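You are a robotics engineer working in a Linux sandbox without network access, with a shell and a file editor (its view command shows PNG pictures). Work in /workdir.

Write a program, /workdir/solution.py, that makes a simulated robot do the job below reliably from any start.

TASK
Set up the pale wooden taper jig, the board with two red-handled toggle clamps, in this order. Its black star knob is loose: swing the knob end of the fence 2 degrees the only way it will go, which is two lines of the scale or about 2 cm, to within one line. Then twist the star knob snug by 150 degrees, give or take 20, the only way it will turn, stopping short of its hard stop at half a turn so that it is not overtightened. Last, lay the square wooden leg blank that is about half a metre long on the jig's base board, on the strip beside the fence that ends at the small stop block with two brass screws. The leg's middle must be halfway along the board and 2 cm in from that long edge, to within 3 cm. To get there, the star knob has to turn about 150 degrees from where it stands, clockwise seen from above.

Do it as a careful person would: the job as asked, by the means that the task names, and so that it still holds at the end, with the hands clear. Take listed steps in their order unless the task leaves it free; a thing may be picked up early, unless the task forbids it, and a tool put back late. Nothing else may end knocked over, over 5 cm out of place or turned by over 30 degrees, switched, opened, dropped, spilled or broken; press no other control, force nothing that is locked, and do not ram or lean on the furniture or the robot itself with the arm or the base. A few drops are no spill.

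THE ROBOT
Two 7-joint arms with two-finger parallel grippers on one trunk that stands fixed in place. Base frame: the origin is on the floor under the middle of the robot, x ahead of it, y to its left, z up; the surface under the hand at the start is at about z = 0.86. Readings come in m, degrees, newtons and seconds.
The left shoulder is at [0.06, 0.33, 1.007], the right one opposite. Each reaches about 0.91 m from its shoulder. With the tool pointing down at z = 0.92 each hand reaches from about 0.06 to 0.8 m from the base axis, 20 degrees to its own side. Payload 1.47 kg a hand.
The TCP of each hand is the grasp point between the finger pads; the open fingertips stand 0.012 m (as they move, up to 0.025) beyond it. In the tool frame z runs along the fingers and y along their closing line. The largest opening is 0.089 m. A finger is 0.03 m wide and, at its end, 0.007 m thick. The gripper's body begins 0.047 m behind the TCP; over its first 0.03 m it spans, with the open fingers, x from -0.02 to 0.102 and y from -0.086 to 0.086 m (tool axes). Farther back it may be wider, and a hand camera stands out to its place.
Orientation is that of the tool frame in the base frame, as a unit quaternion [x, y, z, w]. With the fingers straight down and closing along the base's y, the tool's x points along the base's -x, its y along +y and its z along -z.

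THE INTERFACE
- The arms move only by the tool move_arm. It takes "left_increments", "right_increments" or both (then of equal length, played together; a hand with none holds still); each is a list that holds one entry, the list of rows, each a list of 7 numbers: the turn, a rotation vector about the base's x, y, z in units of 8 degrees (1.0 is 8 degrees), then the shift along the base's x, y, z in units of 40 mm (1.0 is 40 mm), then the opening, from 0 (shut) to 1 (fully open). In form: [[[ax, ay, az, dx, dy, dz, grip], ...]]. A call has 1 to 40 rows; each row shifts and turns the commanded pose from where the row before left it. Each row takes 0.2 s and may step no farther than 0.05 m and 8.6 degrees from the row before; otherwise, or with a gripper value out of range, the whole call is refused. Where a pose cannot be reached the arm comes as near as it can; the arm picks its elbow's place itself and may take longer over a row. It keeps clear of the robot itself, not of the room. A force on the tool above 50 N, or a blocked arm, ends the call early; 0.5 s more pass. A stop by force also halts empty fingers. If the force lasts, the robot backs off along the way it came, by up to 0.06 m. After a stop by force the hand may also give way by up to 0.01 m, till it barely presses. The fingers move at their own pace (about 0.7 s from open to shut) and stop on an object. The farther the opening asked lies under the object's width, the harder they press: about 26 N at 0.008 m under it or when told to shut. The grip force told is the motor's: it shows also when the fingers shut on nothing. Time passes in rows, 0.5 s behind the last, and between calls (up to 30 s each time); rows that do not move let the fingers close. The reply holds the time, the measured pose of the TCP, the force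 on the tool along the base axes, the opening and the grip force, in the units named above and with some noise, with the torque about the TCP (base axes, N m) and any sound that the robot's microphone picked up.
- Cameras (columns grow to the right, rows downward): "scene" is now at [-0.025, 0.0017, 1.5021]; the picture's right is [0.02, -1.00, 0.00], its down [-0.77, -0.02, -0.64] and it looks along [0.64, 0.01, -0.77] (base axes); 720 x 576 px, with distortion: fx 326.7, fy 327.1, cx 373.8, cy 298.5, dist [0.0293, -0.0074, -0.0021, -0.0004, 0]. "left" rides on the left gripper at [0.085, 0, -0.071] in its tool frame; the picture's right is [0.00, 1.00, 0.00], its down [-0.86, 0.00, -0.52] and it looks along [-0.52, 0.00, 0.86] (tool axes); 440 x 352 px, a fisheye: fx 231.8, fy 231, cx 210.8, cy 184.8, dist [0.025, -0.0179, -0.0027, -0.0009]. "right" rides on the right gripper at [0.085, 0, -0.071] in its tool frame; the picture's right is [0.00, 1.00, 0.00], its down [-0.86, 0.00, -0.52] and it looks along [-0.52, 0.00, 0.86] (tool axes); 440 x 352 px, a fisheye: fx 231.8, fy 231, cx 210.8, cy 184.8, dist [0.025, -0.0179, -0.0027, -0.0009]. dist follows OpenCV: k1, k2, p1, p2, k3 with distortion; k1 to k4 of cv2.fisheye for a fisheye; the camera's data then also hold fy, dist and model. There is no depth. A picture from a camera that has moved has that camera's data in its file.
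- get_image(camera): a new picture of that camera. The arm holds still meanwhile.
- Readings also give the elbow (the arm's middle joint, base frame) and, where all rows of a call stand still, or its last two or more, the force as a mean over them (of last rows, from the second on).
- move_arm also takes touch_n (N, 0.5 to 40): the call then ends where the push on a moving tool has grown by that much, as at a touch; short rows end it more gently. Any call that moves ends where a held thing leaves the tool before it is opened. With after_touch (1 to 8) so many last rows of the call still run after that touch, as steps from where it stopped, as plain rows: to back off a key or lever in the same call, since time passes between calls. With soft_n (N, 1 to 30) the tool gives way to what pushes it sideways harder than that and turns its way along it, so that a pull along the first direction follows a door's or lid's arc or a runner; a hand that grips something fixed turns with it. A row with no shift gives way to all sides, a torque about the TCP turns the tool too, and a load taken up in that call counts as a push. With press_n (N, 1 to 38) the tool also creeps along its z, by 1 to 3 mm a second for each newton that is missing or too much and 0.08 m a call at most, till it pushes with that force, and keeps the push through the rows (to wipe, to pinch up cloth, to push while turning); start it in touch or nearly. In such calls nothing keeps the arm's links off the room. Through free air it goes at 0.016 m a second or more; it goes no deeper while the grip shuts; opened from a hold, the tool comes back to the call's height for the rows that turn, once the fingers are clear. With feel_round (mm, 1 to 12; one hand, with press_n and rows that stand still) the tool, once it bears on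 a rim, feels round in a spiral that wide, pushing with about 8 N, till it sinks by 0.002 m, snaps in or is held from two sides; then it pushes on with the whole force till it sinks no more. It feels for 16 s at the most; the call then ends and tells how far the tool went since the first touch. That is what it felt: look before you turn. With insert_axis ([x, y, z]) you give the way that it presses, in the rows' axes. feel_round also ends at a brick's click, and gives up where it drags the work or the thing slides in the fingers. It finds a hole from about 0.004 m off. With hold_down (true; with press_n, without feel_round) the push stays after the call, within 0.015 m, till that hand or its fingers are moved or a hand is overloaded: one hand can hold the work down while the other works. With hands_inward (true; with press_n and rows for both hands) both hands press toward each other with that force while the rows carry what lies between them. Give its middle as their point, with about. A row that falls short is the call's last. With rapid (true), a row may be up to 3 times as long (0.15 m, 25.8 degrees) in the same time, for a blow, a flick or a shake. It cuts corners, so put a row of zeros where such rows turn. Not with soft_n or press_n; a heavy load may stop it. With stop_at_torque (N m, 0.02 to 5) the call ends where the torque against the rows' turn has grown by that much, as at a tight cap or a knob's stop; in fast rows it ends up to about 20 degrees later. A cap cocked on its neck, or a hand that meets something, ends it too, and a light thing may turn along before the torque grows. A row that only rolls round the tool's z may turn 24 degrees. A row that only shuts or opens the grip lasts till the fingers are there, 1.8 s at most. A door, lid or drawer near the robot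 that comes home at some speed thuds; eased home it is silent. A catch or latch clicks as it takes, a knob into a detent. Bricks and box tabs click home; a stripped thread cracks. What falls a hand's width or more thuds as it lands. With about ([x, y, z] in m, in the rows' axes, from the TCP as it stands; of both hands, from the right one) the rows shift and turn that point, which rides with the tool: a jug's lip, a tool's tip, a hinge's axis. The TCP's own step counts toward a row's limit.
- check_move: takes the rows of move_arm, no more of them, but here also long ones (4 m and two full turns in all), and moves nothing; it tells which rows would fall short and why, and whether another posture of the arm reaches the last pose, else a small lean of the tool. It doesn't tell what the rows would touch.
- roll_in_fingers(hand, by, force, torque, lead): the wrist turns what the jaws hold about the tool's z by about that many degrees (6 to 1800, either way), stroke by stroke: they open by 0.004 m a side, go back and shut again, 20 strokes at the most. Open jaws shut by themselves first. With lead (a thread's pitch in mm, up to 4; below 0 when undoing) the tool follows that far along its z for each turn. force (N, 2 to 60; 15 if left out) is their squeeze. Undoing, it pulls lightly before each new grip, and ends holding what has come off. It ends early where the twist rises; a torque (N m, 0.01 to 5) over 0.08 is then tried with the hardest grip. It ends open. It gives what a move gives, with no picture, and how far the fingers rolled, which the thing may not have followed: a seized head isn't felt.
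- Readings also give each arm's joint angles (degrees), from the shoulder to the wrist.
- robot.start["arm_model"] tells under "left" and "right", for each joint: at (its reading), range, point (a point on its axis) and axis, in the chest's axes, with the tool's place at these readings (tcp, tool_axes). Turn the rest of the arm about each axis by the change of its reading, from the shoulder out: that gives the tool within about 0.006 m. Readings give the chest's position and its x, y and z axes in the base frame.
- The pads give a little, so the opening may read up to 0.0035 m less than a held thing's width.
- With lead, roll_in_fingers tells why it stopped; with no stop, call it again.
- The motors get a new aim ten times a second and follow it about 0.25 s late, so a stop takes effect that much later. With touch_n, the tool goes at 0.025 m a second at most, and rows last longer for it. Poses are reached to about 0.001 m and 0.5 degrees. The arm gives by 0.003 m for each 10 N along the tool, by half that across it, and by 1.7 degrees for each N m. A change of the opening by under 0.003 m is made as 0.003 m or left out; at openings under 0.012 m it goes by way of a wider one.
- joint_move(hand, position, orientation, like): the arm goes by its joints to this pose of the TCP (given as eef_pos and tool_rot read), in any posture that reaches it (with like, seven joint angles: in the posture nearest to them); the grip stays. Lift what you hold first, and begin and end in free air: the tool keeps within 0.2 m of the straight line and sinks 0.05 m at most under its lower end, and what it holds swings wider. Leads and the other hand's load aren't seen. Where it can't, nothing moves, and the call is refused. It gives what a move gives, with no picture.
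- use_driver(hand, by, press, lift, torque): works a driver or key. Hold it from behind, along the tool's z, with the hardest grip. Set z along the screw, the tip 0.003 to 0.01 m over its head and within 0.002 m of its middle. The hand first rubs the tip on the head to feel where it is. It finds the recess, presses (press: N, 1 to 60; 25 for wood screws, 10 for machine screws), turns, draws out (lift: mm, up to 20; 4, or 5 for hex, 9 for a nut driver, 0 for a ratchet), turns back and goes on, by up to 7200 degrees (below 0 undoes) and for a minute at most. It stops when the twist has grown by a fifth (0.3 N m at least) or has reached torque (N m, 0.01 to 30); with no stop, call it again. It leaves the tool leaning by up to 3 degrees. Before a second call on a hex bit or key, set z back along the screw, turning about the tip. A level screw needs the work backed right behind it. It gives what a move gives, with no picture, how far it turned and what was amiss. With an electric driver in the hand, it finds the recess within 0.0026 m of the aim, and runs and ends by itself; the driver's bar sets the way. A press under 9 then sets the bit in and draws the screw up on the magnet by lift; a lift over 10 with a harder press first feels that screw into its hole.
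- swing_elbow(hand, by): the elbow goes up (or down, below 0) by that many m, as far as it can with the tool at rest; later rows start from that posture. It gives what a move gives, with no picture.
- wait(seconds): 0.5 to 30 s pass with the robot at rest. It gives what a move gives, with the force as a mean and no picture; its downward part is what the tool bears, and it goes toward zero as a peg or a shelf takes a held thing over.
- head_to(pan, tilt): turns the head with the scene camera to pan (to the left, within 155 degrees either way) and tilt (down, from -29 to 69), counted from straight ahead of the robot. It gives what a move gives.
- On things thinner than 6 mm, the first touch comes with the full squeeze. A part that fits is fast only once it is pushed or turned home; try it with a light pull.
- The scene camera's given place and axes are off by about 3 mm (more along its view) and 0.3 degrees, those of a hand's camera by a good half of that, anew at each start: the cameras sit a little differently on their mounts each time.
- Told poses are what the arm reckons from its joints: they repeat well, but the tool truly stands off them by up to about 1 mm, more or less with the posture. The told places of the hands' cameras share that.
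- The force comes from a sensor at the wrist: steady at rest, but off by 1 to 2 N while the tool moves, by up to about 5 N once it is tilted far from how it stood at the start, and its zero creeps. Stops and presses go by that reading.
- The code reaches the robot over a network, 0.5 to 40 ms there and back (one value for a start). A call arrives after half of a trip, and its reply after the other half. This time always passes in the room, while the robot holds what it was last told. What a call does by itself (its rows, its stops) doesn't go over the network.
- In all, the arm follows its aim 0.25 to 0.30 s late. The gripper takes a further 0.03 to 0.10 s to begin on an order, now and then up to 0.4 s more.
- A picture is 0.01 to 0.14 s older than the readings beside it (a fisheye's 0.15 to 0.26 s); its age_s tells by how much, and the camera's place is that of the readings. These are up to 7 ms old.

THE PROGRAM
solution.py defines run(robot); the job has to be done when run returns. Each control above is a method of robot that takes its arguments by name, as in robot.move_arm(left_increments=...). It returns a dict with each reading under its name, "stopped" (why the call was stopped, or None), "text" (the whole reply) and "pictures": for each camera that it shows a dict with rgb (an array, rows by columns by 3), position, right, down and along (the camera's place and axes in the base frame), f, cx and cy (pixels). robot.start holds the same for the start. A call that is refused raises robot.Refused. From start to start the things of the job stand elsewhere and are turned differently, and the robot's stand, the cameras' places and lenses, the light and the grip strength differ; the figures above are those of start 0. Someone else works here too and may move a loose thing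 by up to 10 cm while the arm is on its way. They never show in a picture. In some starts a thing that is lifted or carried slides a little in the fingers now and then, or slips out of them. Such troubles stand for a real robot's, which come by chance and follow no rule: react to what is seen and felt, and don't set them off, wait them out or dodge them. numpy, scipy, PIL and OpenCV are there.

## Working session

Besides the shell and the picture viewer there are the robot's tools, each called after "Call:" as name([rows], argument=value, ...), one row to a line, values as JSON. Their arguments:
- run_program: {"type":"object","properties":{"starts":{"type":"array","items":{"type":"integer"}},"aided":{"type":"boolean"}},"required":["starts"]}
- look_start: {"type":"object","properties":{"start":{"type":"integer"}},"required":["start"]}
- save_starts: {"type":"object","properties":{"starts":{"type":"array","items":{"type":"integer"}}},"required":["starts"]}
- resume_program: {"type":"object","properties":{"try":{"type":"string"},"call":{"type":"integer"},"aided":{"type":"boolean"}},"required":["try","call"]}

Start 0 reads:
clock: 0.0
left_eef_pos: [0.3869, 0.06, 1.2317]
left_tool_rot: [0.0, 1.0, 0.0, 0.0]
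left_wrist_force: [0.0, 0.0, 0.0]
left_wrist_torque: [0.0, 0.0, 0.0]
left_width: 0.0888
left_gripper_force: 0.1
left_joint angles: [34.7, -1.5, 4.7, 73.9, 0.1, 107.6, -140.6]
left_elbow: [0.0939, 0.3011, 1.3009]
right_eef_pos: [0.3167, -0.2306, 1.2173]
right_tool_rot: [0.0, 1.0, 0.0, 0.0]
right_wrist_force: [0.0, 0.0, 0.0]
right_wrist_torque: [0.0, 0.0, 0.0]
right_width: 0.0888
right_gripper_force: 0.1
right_joint angles: [69.1, -36.6, -25.0, 102.0, -15.7, 111.2, -137.3]
right_elbow: [0.032, -0.4651, 1.271]
chest position: [-0.0, 0.0001, 1.007]
chest axes: [[1.0, -0.0002, 0.0], [0.0002, 1.0, 0.0], [0.0, 0.0, 1.0]]
head pan, tilt: [1.3, 50.0]
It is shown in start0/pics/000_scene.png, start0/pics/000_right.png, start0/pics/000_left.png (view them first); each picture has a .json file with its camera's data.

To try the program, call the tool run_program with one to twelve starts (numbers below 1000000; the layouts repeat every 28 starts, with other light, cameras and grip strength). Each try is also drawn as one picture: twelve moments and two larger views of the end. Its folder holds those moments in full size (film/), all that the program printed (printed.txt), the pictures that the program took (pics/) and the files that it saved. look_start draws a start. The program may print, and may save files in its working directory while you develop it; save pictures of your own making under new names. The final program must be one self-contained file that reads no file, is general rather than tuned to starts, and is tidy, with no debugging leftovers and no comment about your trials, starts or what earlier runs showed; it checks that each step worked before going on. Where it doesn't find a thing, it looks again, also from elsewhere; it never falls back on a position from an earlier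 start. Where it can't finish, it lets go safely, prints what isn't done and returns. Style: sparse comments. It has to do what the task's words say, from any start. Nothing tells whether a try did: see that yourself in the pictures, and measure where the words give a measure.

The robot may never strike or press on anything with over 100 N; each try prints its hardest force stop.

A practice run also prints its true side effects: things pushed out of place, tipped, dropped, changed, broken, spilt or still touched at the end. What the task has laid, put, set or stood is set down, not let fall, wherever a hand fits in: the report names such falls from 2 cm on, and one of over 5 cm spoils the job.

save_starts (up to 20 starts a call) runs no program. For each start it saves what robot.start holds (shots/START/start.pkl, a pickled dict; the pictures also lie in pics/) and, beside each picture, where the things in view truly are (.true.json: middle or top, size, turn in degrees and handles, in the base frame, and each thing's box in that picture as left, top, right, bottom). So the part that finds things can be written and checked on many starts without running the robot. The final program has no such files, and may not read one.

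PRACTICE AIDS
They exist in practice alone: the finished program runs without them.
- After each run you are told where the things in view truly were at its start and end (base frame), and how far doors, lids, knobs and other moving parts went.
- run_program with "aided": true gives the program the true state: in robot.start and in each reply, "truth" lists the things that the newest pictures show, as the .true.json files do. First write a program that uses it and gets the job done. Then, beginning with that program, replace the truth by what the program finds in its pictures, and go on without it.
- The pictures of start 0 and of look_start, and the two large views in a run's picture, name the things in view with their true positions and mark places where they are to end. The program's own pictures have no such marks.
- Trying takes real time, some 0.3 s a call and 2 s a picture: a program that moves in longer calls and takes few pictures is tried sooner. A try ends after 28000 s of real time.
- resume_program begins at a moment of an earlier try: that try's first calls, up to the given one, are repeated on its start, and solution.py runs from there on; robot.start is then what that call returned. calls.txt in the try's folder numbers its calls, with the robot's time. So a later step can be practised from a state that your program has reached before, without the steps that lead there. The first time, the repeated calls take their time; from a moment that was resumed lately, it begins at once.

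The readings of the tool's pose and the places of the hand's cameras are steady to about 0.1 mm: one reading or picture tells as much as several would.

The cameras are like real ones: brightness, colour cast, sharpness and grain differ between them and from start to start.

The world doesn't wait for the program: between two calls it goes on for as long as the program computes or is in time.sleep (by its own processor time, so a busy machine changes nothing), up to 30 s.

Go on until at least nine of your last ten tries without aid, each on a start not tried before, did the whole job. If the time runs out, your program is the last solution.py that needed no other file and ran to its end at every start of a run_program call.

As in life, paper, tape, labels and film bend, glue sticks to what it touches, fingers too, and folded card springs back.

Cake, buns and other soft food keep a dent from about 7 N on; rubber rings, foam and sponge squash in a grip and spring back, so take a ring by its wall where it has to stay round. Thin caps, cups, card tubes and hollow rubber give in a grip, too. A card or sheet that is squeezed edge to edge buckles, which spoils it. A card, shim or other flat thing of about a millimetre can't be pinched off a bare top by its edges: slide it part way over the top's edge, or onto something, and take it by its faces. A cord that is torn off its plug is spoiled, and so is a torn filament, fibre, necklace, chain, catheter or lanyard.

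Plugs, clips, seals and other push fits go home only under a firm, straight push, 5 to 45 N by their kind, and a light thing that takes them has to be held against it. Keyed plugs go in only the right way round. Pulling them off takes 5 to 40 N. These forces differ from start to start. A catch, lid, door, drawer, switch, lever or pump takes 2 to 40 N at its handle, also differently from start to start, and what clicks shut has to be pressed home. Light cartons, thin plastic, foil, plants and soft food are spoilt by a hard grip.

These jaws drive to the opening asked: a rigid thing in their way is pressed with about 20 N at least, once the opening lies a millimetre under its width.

```bash
cd /workdir; ls -laR . | head -50; cat start0/pics/*.json; nproc; free -g; python3 -c "import cv2, numpy, scipy; print(cv2.__version__, numpy.__version__, scipy.__version__)"
```

```text
.:
total 16
drwxr-xr-x  4 agent agent 4096 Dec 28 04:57 .
drwxr-xr-x 22 root  root  4096 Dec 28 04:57 ..
drwxr-xr-x  2 agent agent 4096 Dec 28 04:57 pics
drwxr-xr-x  3 agent agent 4096 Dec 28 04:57 start0

./pics:
total 8
drwxr-xr-x 2 agent agent 4096 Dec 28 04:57 .
drwxr-xr-x 4 agent agent 4096 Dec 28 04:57 ..

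./start0:
total 12
drwxr-xr-x 3 agent agent 4096 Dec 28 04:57 .
drwxr-xr-x 4 agent agent 4096 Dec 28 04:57 ..
drwxr-xr-x 2 agent agent 4096 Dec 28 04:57 pics

./start0/pics:
total 1008
drwxr-xr-x 2 agent agent   4096 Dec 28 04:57 .
drwxr-xr-x 3 agent agent   4096 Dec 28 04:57 ..
-rw-r--r-- 1 agent agent    270 Jan  1  1970 000_left.json
-rw-r--r-- 1 agent agent 237335 Jan  1  1970 000_left.png
-rw-r--r-- 1 agent agent    273 Jan  1  1970 000_right.json
-rw-r--r-- 1 agent agent 209434 Jan  1  1970 000_right.png
-rw-r--r-- 1 agent agent    277 Jan  1  1970 000_scene.json
-rw-r--r-- 1 agent agent 559623 Jan  1  1970 000_scene.png
{"position": [0.3014, 0.0601, 1.3016], "right": [0.0004, 1.0, 0.0009], "down": [0.8554, -0.0008, 0.518], "along": [0.518, 0.0006, -0.8554], "f": 231.8, "cx": 210.8, "cy": 184.8, "fy": 231.0, "dist": [0.025, -0.0179, -0.0027, -0.0009], "model": "fisheye", "age_s": 0.197}{"position": [0.2301, -0.2296, 1.2878], "right": [-0.0005, 1.0, 0.0009], "down": [0.8552, -0.0001, 0.5184], "along": [0.5184, 0.001, -0.8552], "f": 231.8, "cx": 210.8, "cy": 184.8, "fy": 231.0, "dist": [0.025, -0.0179, -0.0027, -0.0009], "model": "fisheye", "age_s": 0.203}{"position": [-0.025, 0.0017, 1.5021], "right": [0.0229, -0.9997, 0.0], "down": [-0.766, -0.0175, -0.6427], "along": [0.6425, 0.0147, -0.7662], "f": 326.7, "cx": 373.8, "cy": 298.5, "fy": 327.1, "dist": [0.0293, -0.0074, -0.0021, -0.0004, 0], "model": "radial", "age_s": 0.046}2
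               total        used        free      shared  buff/cache   available
Mem:               3           0           3           0           0           3
Swap:              0           0           0
4.12.0 2.3.5 1.16.1
```

View /workdir/start0/pics/000_scene.png

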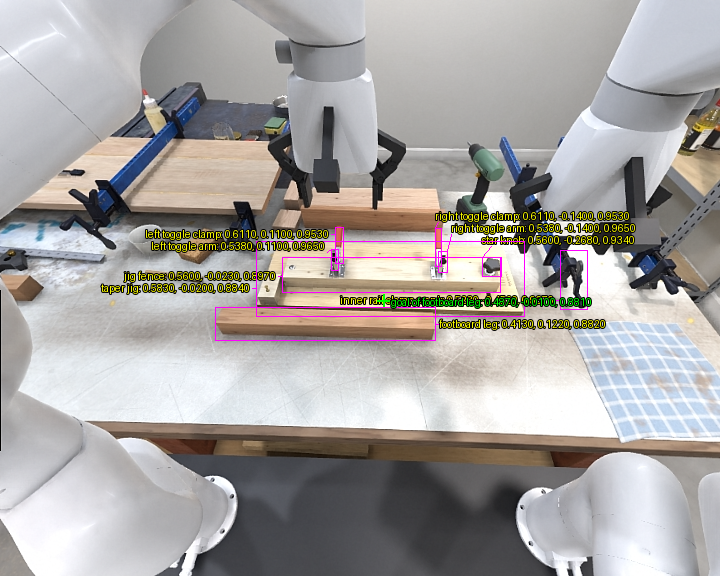

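View /workdir/start0/pics/000_left.png

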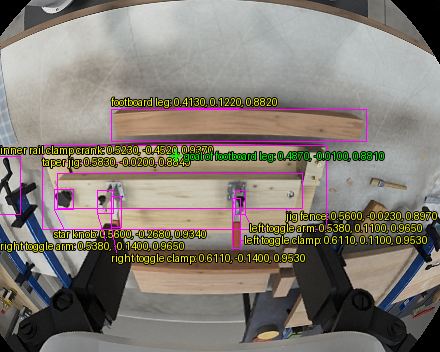

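View /workdir/start0/pics/000_right.png

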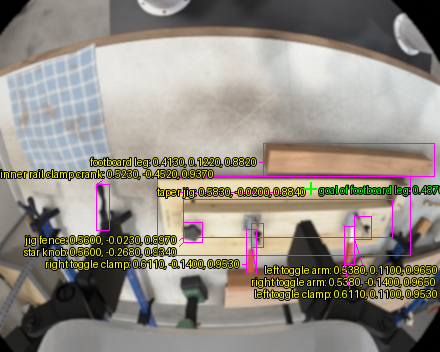

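Call:
save_starts(starts=[0,1,2,3,4,5,6,7,8,9,10,11,12,13])

```text
shots/0: start.pkl, pics/000_scene.true.json, pics/000_right.true.json, pics/000_left.true.json
shots/1: start.pkl, pics/000_scene.true.json, pics/000_right.true.json, pics/000_left.true.json
shots/2: start.pkl, pics/000_scene.true.json, pics/000_right.true.json, pics/000_left.true.json
shots/3: start.pkl, pics/000_scene.true.json, pics/000_right.true.json, pics/000_left.true.json
shots/4: start.pkl, pics/000_scene.true.json, pics/000_right.true.json, pics/000_left.true.json
shots/5: start.pkl, pics/000_scene.true.json, pics/000_right.true.json, pics/000_left.true.json
shots/6: start.pkl, pics/000_scene.true.json, pics/000_right.true.json, pics/000_left.true.json
shots/7: start.pkl, pics/000_scene.true.json, pics/000_right.true.json, pics/000_left.true.json
shots/8: start.pkl, pics/000_scene.true.json, pics/000_right.true.json, pics/000_left.true.json
shots/9: start.pkl, pics/000_scene.true.json, pics/000_right.true.json, pics/000_left.true.json
shots/10: start.pkl, pics/000_scene.true.json, pics/000_right.true.json, pics/000_left.true.json
shots/11: start.pkl, pics/000_scene.true.json, pics/000_right.true.json, pics/000_left.true.json
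shots/12: start.pkl, pics/000_scene.true.json, pics/000_right.true.json, pics/000_left.true.json
shots/13: start.pkl, pics/000_scene.true.json, pics/000_right.true.json, pics/000_left.true.json
```

```bash
cd /workdir; ls -R shots/0; cat shots/0/pics/000_scene.true.json; echo; python3 -c "
import pickle
s=pickle.load(open('shots/0/start.pkl','rb'))
for k,v in s.items():
    if k=='pictures':
        for c,p in v.items(): print(c,{a:(b if a!='rgb' else b.shape) for a,b in p.items()})
    else: print(k,':',v)
"
```

```text
shots/0:
pics
start.pkl

shots/0/pics:
000_left.json
000_left.png
000_left.true.json
000_right.json
000_right.png
000_right.true.json
000_scene.json
000_scene.png
000_scene.true.json
{"time_s": 0.0, "things": [{"name": "jig fence", "centre": [0.56, -0.023, 0.897], "handles": [[0.56, -0.22, 0.902]], "moves": "turns", "axis": [0.0, 0.0, -1.0], "pivot": [0.56, 0.225, 0.914], "now": 0.0, "shut_open": [0.0, 5.0], "box": [282, 257, 500, 292]}, {"name": "star knob", "centre": [0.56, -0.268, 0.934], "handles": [[0.56, -0.268, 0.938]], "moves": "turns", "axis": [0.0, 0.0, -1.0], "pivot": [0.56, -0.268, 0.914], "now": -0.0, "shut_open": [180.0, 0.0], "box": [482, 257, 501, 276]}, {"name": "footboard leg", "centre": [0.413, 0.122, 0.882], "size": [0.483, 0.045, 0.045], "yaw": -90.0, "tilt": 0, "foot_top_z": [0.86, 0.905], "box": [215, 307, 435, 340]}, {"name": "taper jig", "centre": [0.583, -0.02, 0.884], "size": [0.64, 0.234, 0.048], "yaw": -90.0, "tilt": 0, "foot_top_z": [0.86, 0.908], "box": [256, 241, 524, 316]}, {"name": "left toggle arm", "centre": [0.538, 0.11, 0.965], "moves": "turns", "axis": [0.0, 1.0, 0.0], "pivot": [0.541, 0.11, 0.937], "now": 87.2, "shut_open": [-1.0, 92.0], "box": [331, 249, 338, 270]}, {"name": "right toggle arm", "centre": [0.538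, -0.14, 0.965], "moves": "turns", "axis": [0.0, 1.0, 0.0], "pivot": [0.541, -0.14, 0.937], "now": 87.2, "shut_open": [-1.0, 92.0], "box": [438, 251, 447, 272]}, {"name": "left toggle clamp", "centre": [0.611, 0.11, 0.953], "handles": [[0.628, 0.11, 0.962]], "moves": "turns", "axis": [0.0, 1.0, 0.0], "pivot": [0.561, 0.11, 0.926], "now": 62.0, "shut_open": [-3.0, 62.0], "box": [335, 227, 343, 263]}, {"name": "right toggle clamp", "centre": [0.611, -0.14, 0.953], "handles": [[0.628, -0.14, 0.962]], "moves": "turns", "axis": [0.0, 1.0, 0.0], "pivot": [0.561, -0.14, 0.926], "now": 62.0, "shut_open": [-3.0, 62.0], "box": [435, 228, 441, 266]}, {"name": "inner rail clamp crank", "centre": [0.523, -0.452, 0.937], "handles": [[0.48, -0.465, 0.901]], "moves": "turns", "axis": [1.0, 0.0, 0.0], "pivot": [0.51, -0.45, 0.941], "now": -900.0, "shut_open": [1800.0, -2925.0], "box": [560, 250, 587, 309]}]}
stopped : None
text : clock: 0.0
left_eef_pos: [0.3869, 0.06, 1.2317]
left_tool_rot: [0.0, 1.0, 0.0, 0.0]
left_wrist_force: [0.0, 0.0, 0.0]
left_wrist_torque: [0.0, 0.0, 0.0]
left_width: 0.0888
left_gripper_force: 0.1
left_joint angles: [34.7, -1.5, 4.7, 73.9, 0.1, 107.6, -140.6]
left_elbow: [0.0939, 0.3011, 1.3009]
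right_eef_pos: [0.3167, -0.2306, 1.2173]
right_tool_rot: [0.0, 1.0, 0.0, 0.0]
right_wrist_force: [0.0, 0.0, 0.0]
right_wrist_torque: [0.0, 0.0, 0.0]
right_width: 0.0888
right_gripper_force: 0.1
right_joint angles: [69.1, -36.6, -25.0, 102.0, -15.7, 111.2, -137.3]
right_elbow: [0.032, -0.4651, 1.271]
chest position: [-0.0, 0.0001, 1.007]
chest axes: [[1.0, -0.0002, 0.0], [0.0002, 1.0, 0.0], [0.0, 0.0, 1.0]]
head pan, tilt: [1.3, 50.0]
clock : 0.0
left_eef_pos : [0.3869, 0.06, 1.2317]
left_tool_rot : [0.0, 1.0, 0.0, 0.0]
left_wrist_force : [0.0, 0.0, 0.0]
left_wrist_torque : [0.0, 0.0, 0.0]
left_width : 0.0888
left_gripper_force : 0.1
left_joint angles : [34.7, -1.5, 4.7, 73.9, 0.1, 107.6, -140.6]
left_elbow : [0.0939, 0.3011, 1.3009]
right_eef_pos : [0.3167, -0.2306, 1.2173]
right_tool_rot : [0.0, 1.0, 0.0, 0.0]
right_wrist_force : [0.0, 0.0, 0.0]
right_wrist_torque : [0.0, 0.0, 0.0]
right_width : 0.0888
right_gripper_force : 0.1
right_joint angles : [69.1, -36.6, -25.0, 102.0, -15.7, 111.2, -137.3]
right_elbow : [0.032, -0.4651, 1.271]
chest position : [-0.0, 0.0001, 1.007]
chest axes : [[1.0, -0.0002, 0.0], [0.0002, 1.0, 0.0], [0.0, 0.0, 1.0]]
head pan, tilt : [1.3, 50.0]
scene {'position': array([-0.025 ,  0.0017,  1.5021]), 'right': array([ 0.0229, -0.9997,  0.    ]), 'down': array([-0.766 , -0.0175, -0.6427]), 'along': array([ 0.6425,  0.0147, -0.7662]), 'f': 326.7, 'cx': 373.8, 'cy': 298.5, 'fy': 327.1, 'dist': array([ 0.0293, -0.0074, -0.0021, -0.0004,  0.    ]), 'model': 'radial', 'age_s': 0.046, 'rgb': (576, 720, 3)}
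right {'position': array([ 0.2301, -0.2296,  1.2878]), 'right': array([-5.e-04,  1.e+00,  9.e-04]), 'down': array([ 8.552e-01, -1.000e-04,  5.184e-01]), 'along': array([ 0.5184,  0.001 , -0.8552]), 'f': 231.8, 'cx': 210.8, 'cy': 184.8, 'fy': 231.0, 'dist': array([ 0.025 , -0.0179, -0.0027, -0.0009]), 'model': 'fisheye', 'age_s': 0.203, 'rgb': (352, 440, 3)}
left {'position': array([0.3014, 0.0601, 1.3016]), 'right': array([4.e-04, 1.e+00, 9.e-04]), 'down': array([ 8.554e-01, -8.000e-04,  5.180e-01]), 'along': array([ 5.180e-01,  6.000e-04, -8.554e-01]), 'f': 231.8, 'cx': 210.8, 'cy': 184.8, 'fy': 231.0, 'dist': array([ 0.025 , -0.0179, -0.0027, -0.0009]), 'model': 'fisheye', 'age_s': 0.197, 'rgb': (352, 440, 3)}
arm_model : {'left': {'at': [34.68, -1.51, 4.72, 73.93, 0.13, 107.59, -140.57], 'range': [[-175.0, 175.0], [-116.0, 118.0], [-175.0, 175.0], [-3.0, 181.0], [-175.0, 175.0], [-95.0, 178.0], [-175.0, 175.0]], 'point': [[0.06, 0.33, 0.0], [0.06, 0.33, 0.0], [0.0536, 0.3344, 0.2929], [0.0942, 0.3011, 0.2943], [0.3282, 0.1084, 0.4716], [0.3282, 0.1084, 0.4716], [0.3868, 0.0601, 0.3746]], 'axis': [[0.0, 0.0, -1.0], [0.569, 0.8223, 0.0], [0.0217, -0.015, -0.9997], [0.6347, 0.7727, 0.0022], [-0.7362, 0.6056, -0.3021], [0.6353, 0.7723, 0.0], [0.0001, -0.0001, 1.0]], 'slides': [False, False, False, False, False, False, False], 'tcp': [0.3868, 0.0601, 0.2248], 'tool_axes': [[-1.0, 0.0001, 0.0001], [0.0001, 1.0, 0.0001], [-0.0001, 0.0001, -1.0]]}, 'right': {'at': [69.07, -36.57, -24.99, 101.98, -15.66, 111.19, -137.28], 'range': [[-175.0, 175.0], [-116.0, 118.0], [-175.0, 175.0], [-3.0, 181.0], [-175.0, 175.0], [-95.0, 178.0], [-175.0, 175.0]], 'point': [[0.06, -0.33, 0.0], [0.06, -0.33, 0.0], [-0.0024, -0.4931, 0.2353], [0.032, -0.4653, 0.2637], [0.2608, -0.2822, 0.4571], [0.2608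, -0.2822, 0.4571], [0.3167, -0.2306, 0.3601]], 'axis': [[0.0, 0.0, 1.0], [-0.934, 0.3572, 0.0], [-0.2128, -0.5566, 0.8031], [-0.7254, 0.6406, 0.2517], [0.6845, 0.633, 0.3617], [-0.6789, 0.7342, 0.0], [0.0001, 0.0001, -1.0]], 'slides': [False, False, False, False, False, False, False], 'tcp': [0.3167, -0.2306, 0.2103], 'tool_axes': [[-1.0, -0.0007, -0.0001], [-0.0007, 1.0, 0.0001], [0.0001, 0.0001, -1.0]]}}
```

Call:
save_starts(starts=[14,15,16,17,18,19,20,21,22,23,24,25,26,27])

```text
shots/14: start.pkl, pics/000_scene.true.json, pics/000_right.true.json, pics/000_left.true.json
shots/15: start.pkl, pics/000_scene.true.json, pics/000_right.true.json, pics/000_left.true.json
shots/16: start.pkl, pics/000_scene.true.json, pics/000_right.true.json, pics/000_left.true.json
shots/17: start.pkl, pics/000_scene.true.json, pics/000_right.true.json, pics/000_left.true.json
shots/18: start.pkl, pics/000_scene.true.json, pics/000_right.true.json, pics/000_left.true.json
shots/19: start.pkl, pics/000_scene.true.json, pics/000_right.true.json, pics/000_left.true.json
shots/20: start.pkl, pics/000_scene.true.json, pics/000_right.true.json, pics/000_left.true.json
shots/21: start.pkl, pics/000_scene.true.json, pics/000_right.true.json, pics/000_left.true.json
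shots/22: start.pkl, pics/000_scene.true.json, pics/000_right.true.json, pics/000_left.true.json
shots/23: start.pkl, pics/000_scene.true.json, pics/000_right.true.json, pics/000_left.true.json
shots/24: start.pkl, pics/000_scene.true.json, pics/000_right.true.json, pics/000_left.true.json
shots/25: start.pkl, pics/000_scene.true.json, pics/000_right.true.json, pics/000_left.true.json
shots/26: start.pkl, pics/000_scene.true.json, pics/000_right.true.json, pics/000_left.true.json
shots/27: start.pkl, pics/000_scene.true.json, pics/000_right.true.json, pics/000_left.true.json
```

```bash
cd /workdir; cat > summ.py <<'E'
import json,pickle,numpy as np
for s in range(28):
    T={}
    for c in ('left','right','scene'):
        for t in json.load(open(f'shots/{s}/pics/000_{c}.true.json'))['things']: T[t['name']]=t
    st=pickle.load(open(f'shots/{s}/start.pkl','rb'))
    j=T['taper jig'];l=T['footboard leg'];k=T.get('star knob');f=T['jig fence']
    print(s,'jig',j['centre'],j['yaw'],j['size'],'leg',l['centre'],l['yaw'],l['size'],'knob',k and (k['centre'],k['now']),'piv',f['pivot'],f['now'],f['axis'][2],f['shut_open'])
    print('    ',st['left_eef_pos'],st['right_eef_pos'],st['head pan, tilt'],st['pictures']['scene']['position'],[n for n in T if n not in('taper jig','footboard leg','star knob','jig fence') and 'toggle' not in n])
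E
python3 summ.py
python3 -c "
from PIL import Image
for g in range(0,28,6):
    W=Image.new('RGB',(720*3,576*2))
    for i in range(6):
        if g+i<28: W.paste(Image.open(f'shots/{g+i}/pics/000_scene.png'),(720*(i%3),576*(i//3)))
    W.save(f'pics/m{g}.png')
"
```

```text
0 jig [0.583, -0.02, 0.884] -90.0 [0.64, 0.234, 0.048] leg [0.413, 0.122, 0.882] -90.0 [0.483, 0.045, 0.045] knob ([0.56, -0.268, 0.934], -0.0) piv [0.56, 0.225, 0.914] 0.0 -1.0 [0.0, 5.0]
     [0.3869, 0.06, 1.2317] [0.3167, -0.2306, 1.2173] [1.3, 50.0] [-0.025   0.0017  1.5021] ['inner rail clamp crank']
1 jig [0.783, 0.08, 0.884] -90.0 [0.64, 0.234, 0.048] leg [0.506, 0.27, 0.882] -90.0 [0.483, 0.045, 0.045] knob ([0.76, -0.168, 0.934], -0.0) piv [0.76, 0.325, 0.914] 0.0 -1.0 [0.0, 5.0]
     [0.3671, 0.1358, 1.142] [0.3483, -0.1803, 1.2123] [8.1, 50.8] [-0.0265  0.0107  1.5011] []
2 jig [0.783, 0.13, 0.884] -90.0 [0.64, 0.234, 0.048] leg [0.552, 0.326, 0.882] -90.0 [0.483, 0.045, 0.045] knob ([0.76, -0.118, 0.934], -0.0) piv [0.76, 0.375, 0.914] 0.0 -1.0 [0.0, 5.0]
     [0.3662, 0.1388, 1.2219] [0.3774, -0.1047, 1.1946] [6.8, 34.7] [-0.0144  0.0104  1.5244] []
3 jig [0.583, 0.08, 0.884] -90.0 [0.64, 0.234, 0.048] leg [0.328, 0.19, 0.882] -90.0 [0.483, 0.045, 0.045] knob ([0.56, -0.168, 0.934], -0.0) piv [0.56, 0.325, 0.914] 0.0 -1.0 [0.0, 5.0]
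     [0.3682, 0.1333, 1.1396] [0.3519, -0.1722, 1.1253] [17.0, 57.6] [-0.0356  0.0203  1.4925] ['inner rail clamp crank', 'near heel screw', 'inner rail clamp jaw', 'cotton rag']
4 jig [0.701, 0.047, 0.884] -90.0 [0.64, 0.234, 0.048] leg [0.52, 0.126, 0.882] -90.0 [0.483, 0.045, 0.045] knob ([0.677, -0.201, 0.934], 0.0) piv [0.679, 0.292, 0.914] 0.0 -1.0 [0.0, 5.0]
     [0.3848, 0.5646, 1.1462] [0.3527, -0.1703, 1.1783] [0.0, 40.9] [-1.760e-02 -1.000e-04  1.515e+00] ['glue brush', 'wood chip']
5 jig [0.783, 0.03, 0.884] -90.0 [0.64, 0.234, 0.048] leg [0.61, 0.204, 0.882] -90.0 [0.483, 0.045, 0.045] knob ([0.76, -0.218, 0.934], -0.0) piv [0.76, 0.275, 0.914] 0.0 -1.0 [0.0, 5.0]
     [0.3799, 0.0959, 1.2261] [0.3334, -0.2054, 1.2059] [2.2, 28.9] [-0.0112  0.0034  1.5333] []
6 jig [0.792, -0.017, 0.884] -87.0 [0.64, 0.234, 0.048] leg [0.605, 0.15, 0.882] -90.0 [0.483, 0.045, 0.045] knob ([0.783, -0.265, 0.934], 0.0) piv [0.755, 0.227, 0.914] 0.0 -1.0 [0.0, 5.0]
     [0.3715, 0.1221, 1.1758] [0.3216, -0.2234, 1.1352] [7.1, 42.0] [-0.0191  0.0104  1.5133] []
7 jig [0.798, 0.145, 0.884] -88.0 [0.64, 0.234, 0.048] leg [0.604, 0.293, 0.882] -90.0 [0.483, 0.045, 0.045] knob ([0.784, -0.103, 0.934], 0.0) piv [0.766, 0.389, 0.914] 0.0 -1.0 [0.0, 5.0]
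     [0.3589, 0.1559, 1.1445] [0.3648, -0.1442, 1.1902] [10.5, 30.5] [-0.0133  0.0164  1.5308] []
8 jig [0.647, -0.511, 0.884] -125.0 [0.64, 0.234, 0.048] leg [0.445, -0.235, 0.882] -135.0 [0.483, 0.045, 0.045] knob ([0.486, -0.7, 0.934], 0.0) piv [0.769, -0.297, 0.914] 0.0 -1.0 [0.0, 5.0]
     [0.3198, -0.0148, 1.1838] [0.3463, -0.5195, 1.1612] [-23.1, 52.3] [-0.0332 -0.0293  1.499 ] ['inner rail clamp crank', 'inner rail clamp jaw']
9 jig [0.633, 0.03, 0.884] -90.0 [0.64, 0.234, 0.048] leg [0.364, 0.077, 0.882] -90.0 [0.483, 0.045, 0.045] knob ([0.61, -0.218, 0.934], -0.0) piv [0.61, 0.275, 0.914] 0.0 -1.0 [0.0, 5.0]
     [0.3823, 0.0846, 1.1894] [0.3095, -0.2405, 1.1633] [8.0, 56.1] [-0.0317  0.0099  1.4942] ['inner rail clamp crank', 'cotton rag']
10 jig [0.729, 0.074, 0.884] -98.0 [0.64, 0.234, 0.048] leg [0.471, 0.193, 0.882] -90.0 [0.483, 0.045, 0.045] knob ([0.673, -0.168, 0.934], 0.0) piv [0.739, 0.32, 0.914] 0.0 -1.0 [0.0, 5.0]
     [0.361, 0.1521, 1.1671] [0.4305, -0.2541, 1.1594] [11.3, 50.5] [-0.0269  0.015   1.5014] ['cotton rag', 'inner rail clamp crank']
11 jig [0.797, 0.047, 0.884] -94.0 [0.64, 0.234, 0.048] leg [0.544, 0.201, 0.882] -90.0 [0.483, 0.045, 0.045] knob ([0.756, -0.198, 0.934], 0.0) piv [0.792, 0.293, 0.914] 0.0 -1.0 [0.0, 5.0]
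     [0.3614, 0.1517, 1.1384] [0.3326, -0.2072, 1.1339] [15.4, 36.9] [-0.0181  0.0231  1.521 ] []
12 jig [0.762, 0.074, 0.884] -77.0 [0.64, 0.234, 0.048] leg [0.49, 0.233, 0.882] -90.0 [0.483, 0.045, 0.045] knob ([0.795, -0.173, 0.934], 0.0) piv [0.684, 0.307, 0.914] 0.0 -1.0 [0.0, 5.0]
     [0.3728, 0.1194, 1.1266] [0.3397, -0.1957, 1.2066] [6.3, 42.9] [-0.0196  0.0091  1.512 ] []
13 jig [0.783, 0.08, 0.884] -90.0 [0.64, 0.234, 0.048] leg [0.468, 0.113, 0.882] -90.0 [0.483, 0.045, 0.045] knob ([0.76, -0.168, 0.934], -0.0) piv [0.76, 0.325, 0.914] 0.0 -1.0 [0.0, 5.0]
     [0.4643, 0.6512, 1.1046] [0.3559, -0.1637, 1.2061] [15.7, 47.4] [-0.0257  0.0215  1.5057] ['glue brush', 'wood chip', 'right bar clamp crank', 'upper right bar clamp crank']
14 jig [0.764, 0.102, 0.884] -90.0 [0.64, 0.234, 0.048] leg [0.587, 0.255, 0.882] -90.0 [0.483, 0.045, 0.045] knob ([0.739, -0.146, 0.934], 0.0) piv [0.743, 0.347, 0.914] 0.0 -1.0 [0.0, 5.0]
     [0.3584, 0.5977, 1.1651] [0.3682, -0.1334, 1.2012] [4.3, 44.0] [-0.0201  0.0062  1.5105] []
15 jig [0.67, 0.091, 0.884] -90.0 [0.64, 0.234, 0.048] leg [0.359, 0.178, 0.882] -90.0 [0.483, 0.045, 0.045] knob ([0.647, -0.157, 0.934], 0.0) piv [0.647, 0.336, 0.914] 0.0 -1.0 [0.0, 5.0]
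     [0.458, 0.6588, 1.1055] [0.3505, -0.1742, 1.1748] [5.2, 58.6] [-0.034   0.0062  1.4912] ['glue brush', 'wood chip', 'near heel screw', 'upper right bar clamp crank', 'right bar clamp crank', 'sanding block', 'glue cup', 'inner rail clamp crank', 'cotton rag', 'upper right bar clamp jaw']
16 jig [0.69, 0.094, 0.884] -87.0 [0.64, 0.234, 0.048] leg [0.445, 0.183, 0.882] -90.0 [0.483, 0.045, 0.045] knob ([0.679, -0.154, 0.934], 0.0) piv [0.655, 0.338, 0.914] 0.0 -1.0 [0.0, 5.0]
     [0.3668, 0.5879, 1.1455] [0.3609, -0.1515, 1.1306] [8.8, 37.6] [-0.0164  0.0133  1.5199] ['inner rail clamp crank', 'cotton rag', 'glue brush']
17 jig [0.568, 0.61, 0.884] -45.0 [0.64, 0.234, 0.048] leg [0.329, 0.437, 0.882] -45.0 [0.483, 0.045, 0.045] knob ([0.726, 0.419, 0.934], -0.0) piv [0.378, 0.767, 0.914] 0.0 -1.0 [0.0, 5.0]
     [0.1864, 0.7101, 1.1992] [0.3167, 0.0495, 1.1789] [47.7, 43.7] [-0.0466  0.0609  1.5109] ['right bar clamp crank', 'wood chip', 'glue brush']
18 jig [0.703, 0.102, 0.884] -80.0 [0.64, 0.234, 0.048] leg [0.446, 0.254, 0.882] -90.0 [0.483, 0.045, 0.045] knob ([0.723, -0.146, 0.934], 0.0) piv [0.638, 0.34, 0.914] 0.0 -1.0 [0.0, 5.0]
     [0.3529, 0.169, 1.2119] [0.3458, -0.1835, 1.1388] [20.4, 45.7] [-0.0263  0.0282  1.5082] ['cotton rag', 'inner rail clamp crank']
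19 jig [0.683, -0.02, 0.884] -90.0 [0.64, 0.234, 0.048] leg [0.412, 0.173, 0.882] -90.0 [0.483, 0.045, 0.045] knob ([0.66, -0.268, 0.934], -0.0) piv [0.66, 0.225, 0.914] 0.0 -1.0 [0.0, 5.0]
     [0.3869, 0.0602, 1.2281] [0.3274, -0.2146, 1.2171] [5.0, 45.0] [-0.021   0.0071  1.5091] []
20 jig [0.783, 0.03, 0.884] -90.0 [0.64, 0.234, 0.048] leg [0.427, 0.112, 0.882] -90.0 [0.483, 0.045, 0.045] knob ([0.76, -0.218, 0.934], -0.0) piv [0.76, 0.275, 0.914] 0.0 -1.0 [0.0, 5.0]
     [0.3882, 0.5599, 1.1357] [0.3545, -0.1676, 1.1774] [9.7, 46.0] [-0.0226  0.0136  1.5077] []
21 jig [0.784, 0.051, 0.884] -96.0 [0.64, 0.234, 0.048] leg [0.434, 0.14, 0.882] -90.0 [0.483, 0.045, 0.045] knob ([0.736, -0.193, 0.934], 0.0) piv [0.785, 0.297, 0.914] 0.0 -1.0 [0.0, 5.0]
     [0.3808, 0.0903, 1.2116] [0.355, -0.1652, 1.2036] [12.2, 42.1] [-0.0203  0.0177  1.5133] []
22 jig [0.742, 0.038, 0.884] -94.0 [0.64, 0.234, 0.048] leg [0.5, 0.166, 0.882] -90.0 [0.483, 0.045, 0.045] knob ([0.702, -0.207, 0.934], 0.0) piv [0.736, 0.284, 0.914] 0.0 -1.0 [0.0, 5.0]
     [0.383, 0.5668, 1.1466] [0.3575, -0.1612, 1.2126] [11.1, 49.8] [-0.0262  0.0149  1.5024] ['wood chip', 'glue brush']
23 jig [0.746, 0.099, 0.884] -87.0 [0.64, 0.234, 0.048] leg [0.498, 0.186, 0.882] -90.0 [0.483, 0.045, 0.045] knob ([0.738, -0.149, 0.934], 0.0) piv [0.709, 0.343, 0.914] 0.0 -1.0 [0.0, 5.0]
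     [0.3623, 0.1485, 1.2086] [0.3507, -0.174, 1.2251] [13.1, 40.8] [-0.0197  0.019   1.5152] []
24 jig [0.583, 0.08, 0.884] -90.0 [0.64, 0.234, 0.048] leg [0.363, 0.189, 0.882] -90.0 [0.483, 0.045, 0.045] knob ([0.56, -0.168, 0.934], -0.0) piv [0.56, 0.325, 0.914] 0.0 -1.0 [0.0, 5.0]
     [0.3824, 0.0852, 1.1585] [0.3314, -0.209, 1.1723] [2.5, 44.0] [-0.02    0.0036  1.5105] ['inner rail clamp crank', 'cotton rag', 'inner rail clamp jaw']
25 jig [0.783, 0.13, 0.884] -90.0 [0.64, 0.234, 0.048] leg [0.605, 0.313, 0.882] -90.0 [0.483, 0.045, 0.045] knob ([0.76, -0.118, 0.934], -0.0) piv [0.76, 0.375, 0.914] 0.0 -1.0 [0.0, 5.0]
     [0.3615, 0.1505, 1.2136] [0.3507, -0.1742, 1.1713] [-0.4, 41.3] [-1.7900e-02 -6.0000e-04  1.5145e+00] ['cotton rag']
26 jig [0.783, 0.08, 0.884] -90.0 [0.64, 0.234, 0.048] leg [0.451, 0.152, 0.882] -90.0 [0.483, 0.045, 0.045] knob ([0.76, -0.168, 0.934], -0.0) piv [0.76, 0.325, 0.914] 0.0 -1.0 [0.0, 5.0]
     [0.3712, 0.1242, 1.2233] [0.3423, -0.1895, 1.1354] [-0.9, 53.2] [-2.810e-02 -1.200e-03  1.498e+00] ['cotton rag']
27 jig [0.67, 0.139, 0.884] -70.0 [0.64, 0.234, 0.048] leg [0.395, 0.247, 0.882] -90.0 [0.483, 0.045, 0.045] knob ([0.732, -0.102, 0.934], 0.0) piv [0.565, 0.361, 0.914] 0.0 -1.0 [0.0, 5.0]
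     [0.3504, 0.1742, 1.1558] [0.3647, -0.1425, 1.2138] [18.9, 44.5] [-0.0247  0.0264  1.5097] ['inner rail clamp crank']
```

View /workdir/pics/m0.png

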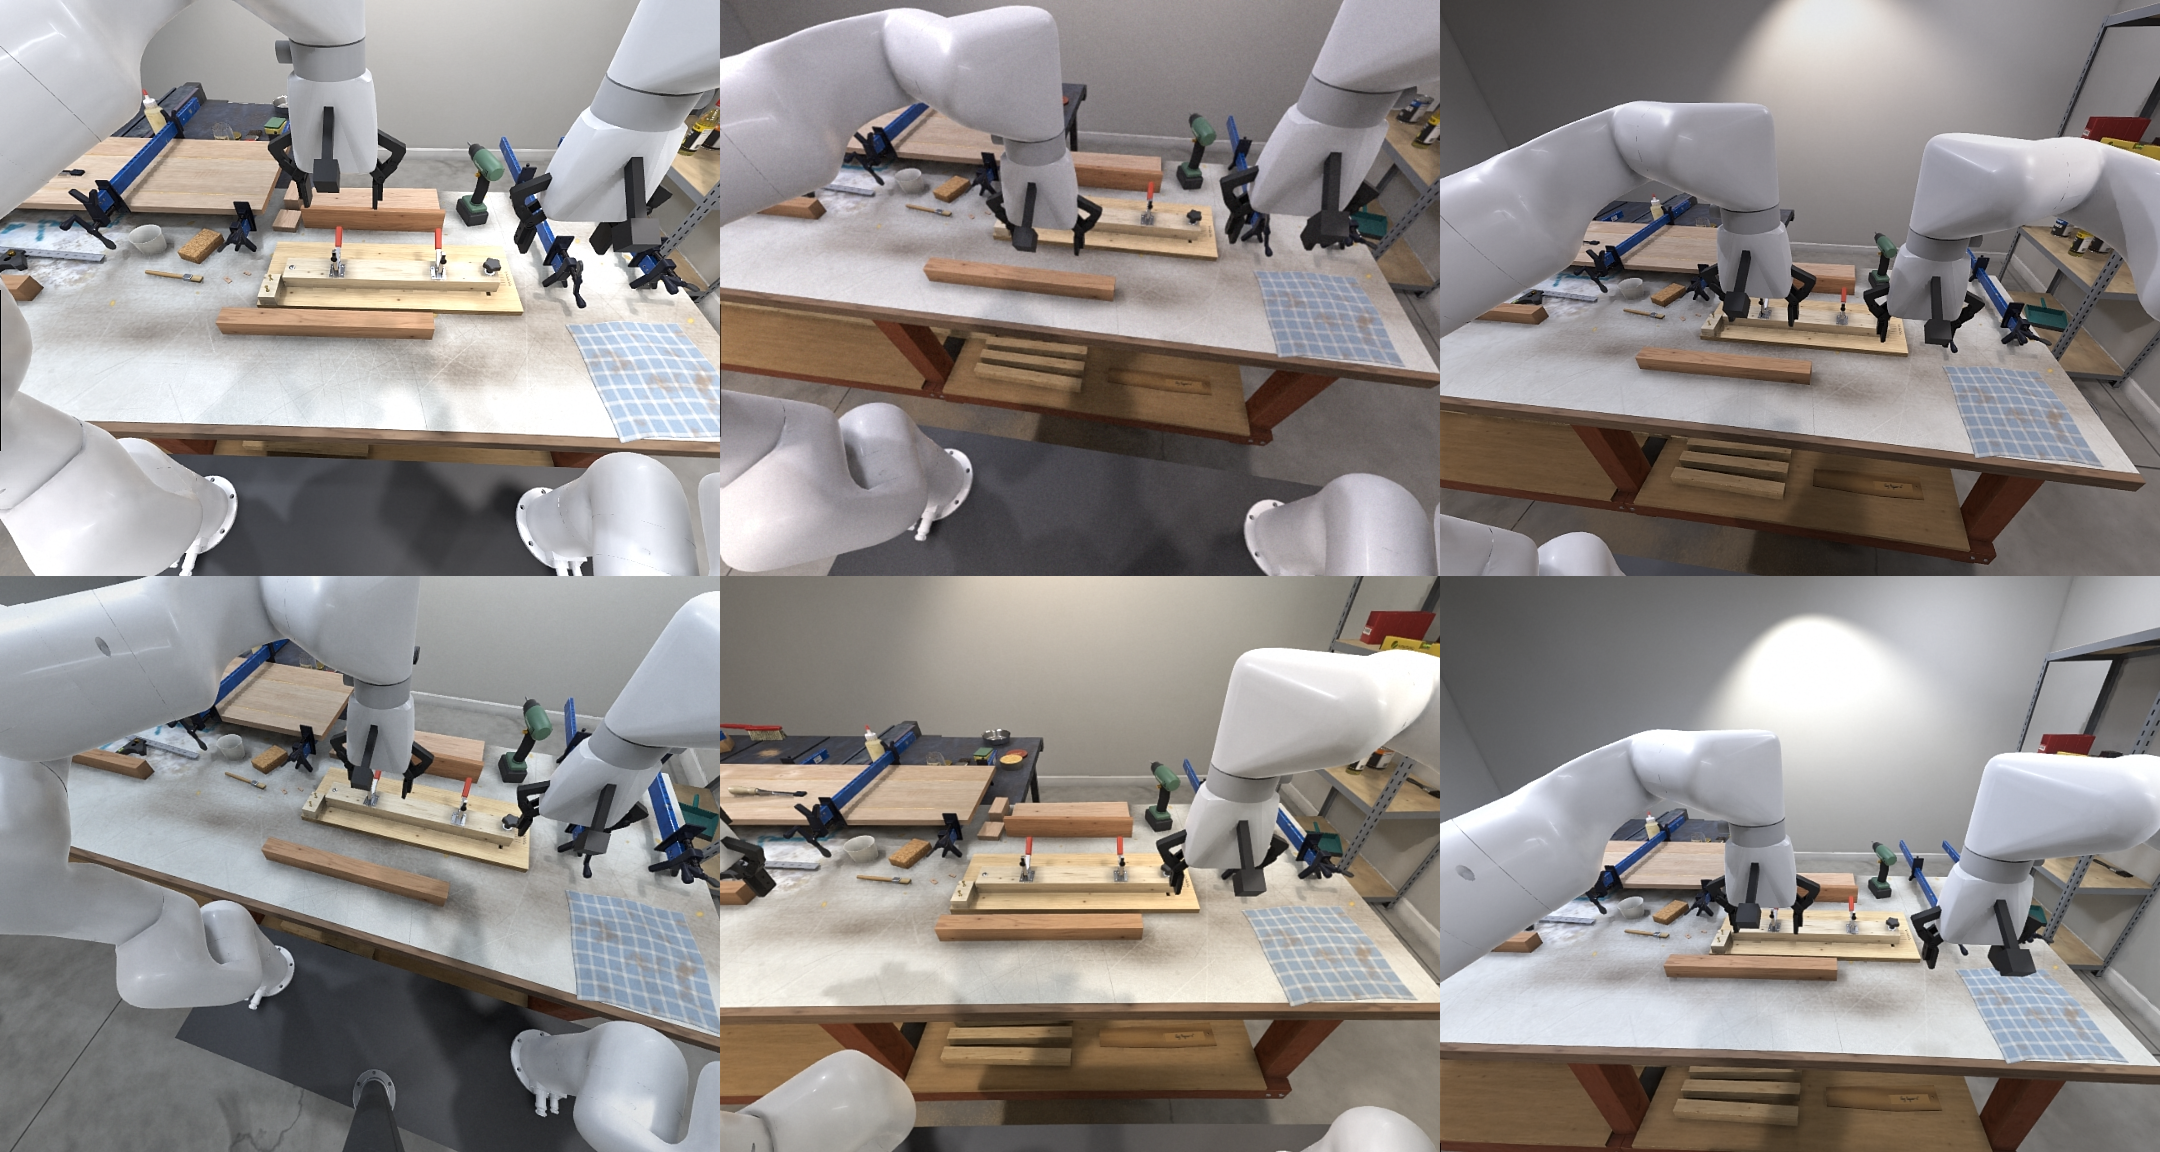

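```bash
cd /workdir; python3 -c "
from PIL import Image
W=Image.new('RGB',(720*2,576*2))
for i,s in enumerate([8,17,27,12]):
    W.paste(Image.open(f'shots/{s}/pics/000_scene.png'),(720*(i%2),576*(i//2)))
W.save('pics/m.png')
Image.open('shots/0/pics/000_scene.png').crop((200,170,560,360)).resize((1440,760),Image.LANCZOS).save('pics/z.png')
"; cat shots/15/pics/000_*.true.json | python3 -c "
import sys,re,json
d=json.JSONDecoder();s=sys.stdin.read();i=0;seen=set()
while i<len(s):
    o,j=d.raw_decode(s,i);i=j
    for t in o['things']:
        if t['name'] not in seen: seen.add(t['name']);print(t)
"
```

```text
{'name': 'jig fence', 'centre': [0.647, 0.088, 0.897], 'handles': [[0.647, -0.109, 0.902]], 'moves': 'turns', 'axis': [0.0, 0.0, -1.0], 'pivot': [0.647, 0.336, 0.914], 'now': 0.0, 'shut_open': [0.0, 5.0], 'box': [-50, 201, 66, 250]}
{'name': 'star knob', 'centre': [0.647, -0.157, 0.934], 'handles': [[0.647, -0.157, 0.938]], 'moves': 'turns', 'axis': [0.0, 0.0, -1.0], 'pivot': [0.647, -0.157, 0.914], 'now': 0.0, 'shut_open': [180.0, 0.0]}
{'name': 'footboard leg', 'centre': [0.359, 0.178, 0.882], 'size': [0.483, 0.045, 0.045], 'yaw': -90.0, 'tilt': 0, 'foot_top_z': [0.86, 0.905], 'box': [-45, 47, 62, 119]}
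{'name': 'taper jig', 'centre': [0.67, 0.091, 0.884], 'size': [0.64, 0.234, 0.048], 'yaw': -90.0, 'tilt': 0, 'foot_top_z': [0.86, 0.908], 'box': [-51, 180, 99, 271]}
{'name': 'glue brush', 'centre': [0.665, 0.646, 0.866], 'size': [0.157, 0.019, 0.013], 'yaw': -98.0, 'tilt': 0, 'foot_top_z': [0.86, 0.873], 'box': [162, 225, 248, 241]}
{'name': 'wood chip', 'centre': [0.66, 0.505, 0.861], 'size': [0.026, 0.011, 0.003], 'yaw': 50.0, 'tilt': 0, 'foot_top_z': [0.86, 0.863], 'box': [124, 224, 138, 234]}
{'name': 'near heel screw', 'centre': [0.573, 0.381, 0.903], 'moves': 'slides', 'axis': [0.0, 0.0, -1.0], 'now': 0.0, 'shut_open': [-0.025, 0.014], 'box': [43, 202, 51, 211]}
{'name': 'upper right bar clamp crank', 'centre': [0.742, 0.837, 0.961], 'handles': [[0.698, 0.851, 0.997]], 'moves': 'turns', 'axis': [1.0, 0.0, 0.0], 'pivot': [0.728, 0.836, 0.957], 'now': -0.7, 'shut_open': [1800.0, -2925.0], 'box': [283, 263, 309, 318]}
{'name': 'right bar clamp crank', 'centre': [0.742, 0.486, 0.944], 'handles': [[0.698, 0.457, 0.969]], 'moves': 'turns', 'axis': [1.0, 0.0, 0.0], 'pivot': [0.728, 0.49, 0.941], 'now': -0.6, 'shut_open': [1800.0, -2925.0], 'box': [123, 264, 154, 312]}
{'name': 'right toggle arm', 'centre': [0.625, -0.029, 0.965], 'moves': 'turns', 'axis': [0.0, 1.0, 0.0], 'pivot': [0.628, -0.029, 0.937], 'now': 87.2, 'shut_open': [-1.0, 92.0], 'box': [-49, 217, -45, 228]}
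{'name': 'sanding block', 'centre': [0.775, 0.61, 0.875], 'size': [0.11, 0.062, 0.03], 'yaw': -20.0, 'tilt': 0, 'foot_top_z': [0.86, 0.89], 'box': [167, 249, 211, 295]}
{'name': 'glue cup', 'centre': [0.775, 0.75, 0.886], 'size': [0.082, 0.08, 0.053], 'yaw': -90.0, 'tilt': 0, 'foot_top_z': [0.86, 0.913], 'box': [236, 258, 279, 299]}
{'name': 'inner rail clamp crank', 'centre': [0.623, -0.352, 0.937], 'handles': [[0.58, -0.365, 0.901]], 'moves': 'turns', 'axis': [1.0, 0.0, 0.0], 'pivot': [0.61, -0.35, 0.941], 'now': -900.0, 'shut_open': [1800.0, -2925.0]}
{'name': 'right toggle clamp', 'centre': [0.698, -0.029, 0.953], 'handles': [[0.715, -0.029, 0.962]], 'moves': 'turns', 'axis': [0.0, 1.0, 0.0], 'pivot': [0.648, -0.029, 0.926], 'now': 62.0, 'shut_open': [-3.0, 62.0], 'box': [-41, 225, -31, 260]}
{'name': 'cotton rag', 'centre': [0.422, -0.472, 0.861], 'corners': [[0.556, -0.593, 0.861], [0.541, -0.334, 0.862], [0.278, -0.345, 0.861], [0.293, -0.604, 0.862]], 'top_z': 0.863, 'own_corners': [[0.278, -0.345, 0.861], [0.293, -0.604, 0.862], [0.556, -0.593, 0.861], [0.541, -0.334, 0.862]], 'lies_open': 1.0}
{'name': 'upper right bar clamp jaw', 'centre': [0.843, 0.836, 0.975], 'moves': 'slides', 'axis': [1.0, 0.0, 0.0], 'now': -0.0001, 'shut_open': [0.016, -0.026], 'box': [277, 305, 298, 335]}
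```

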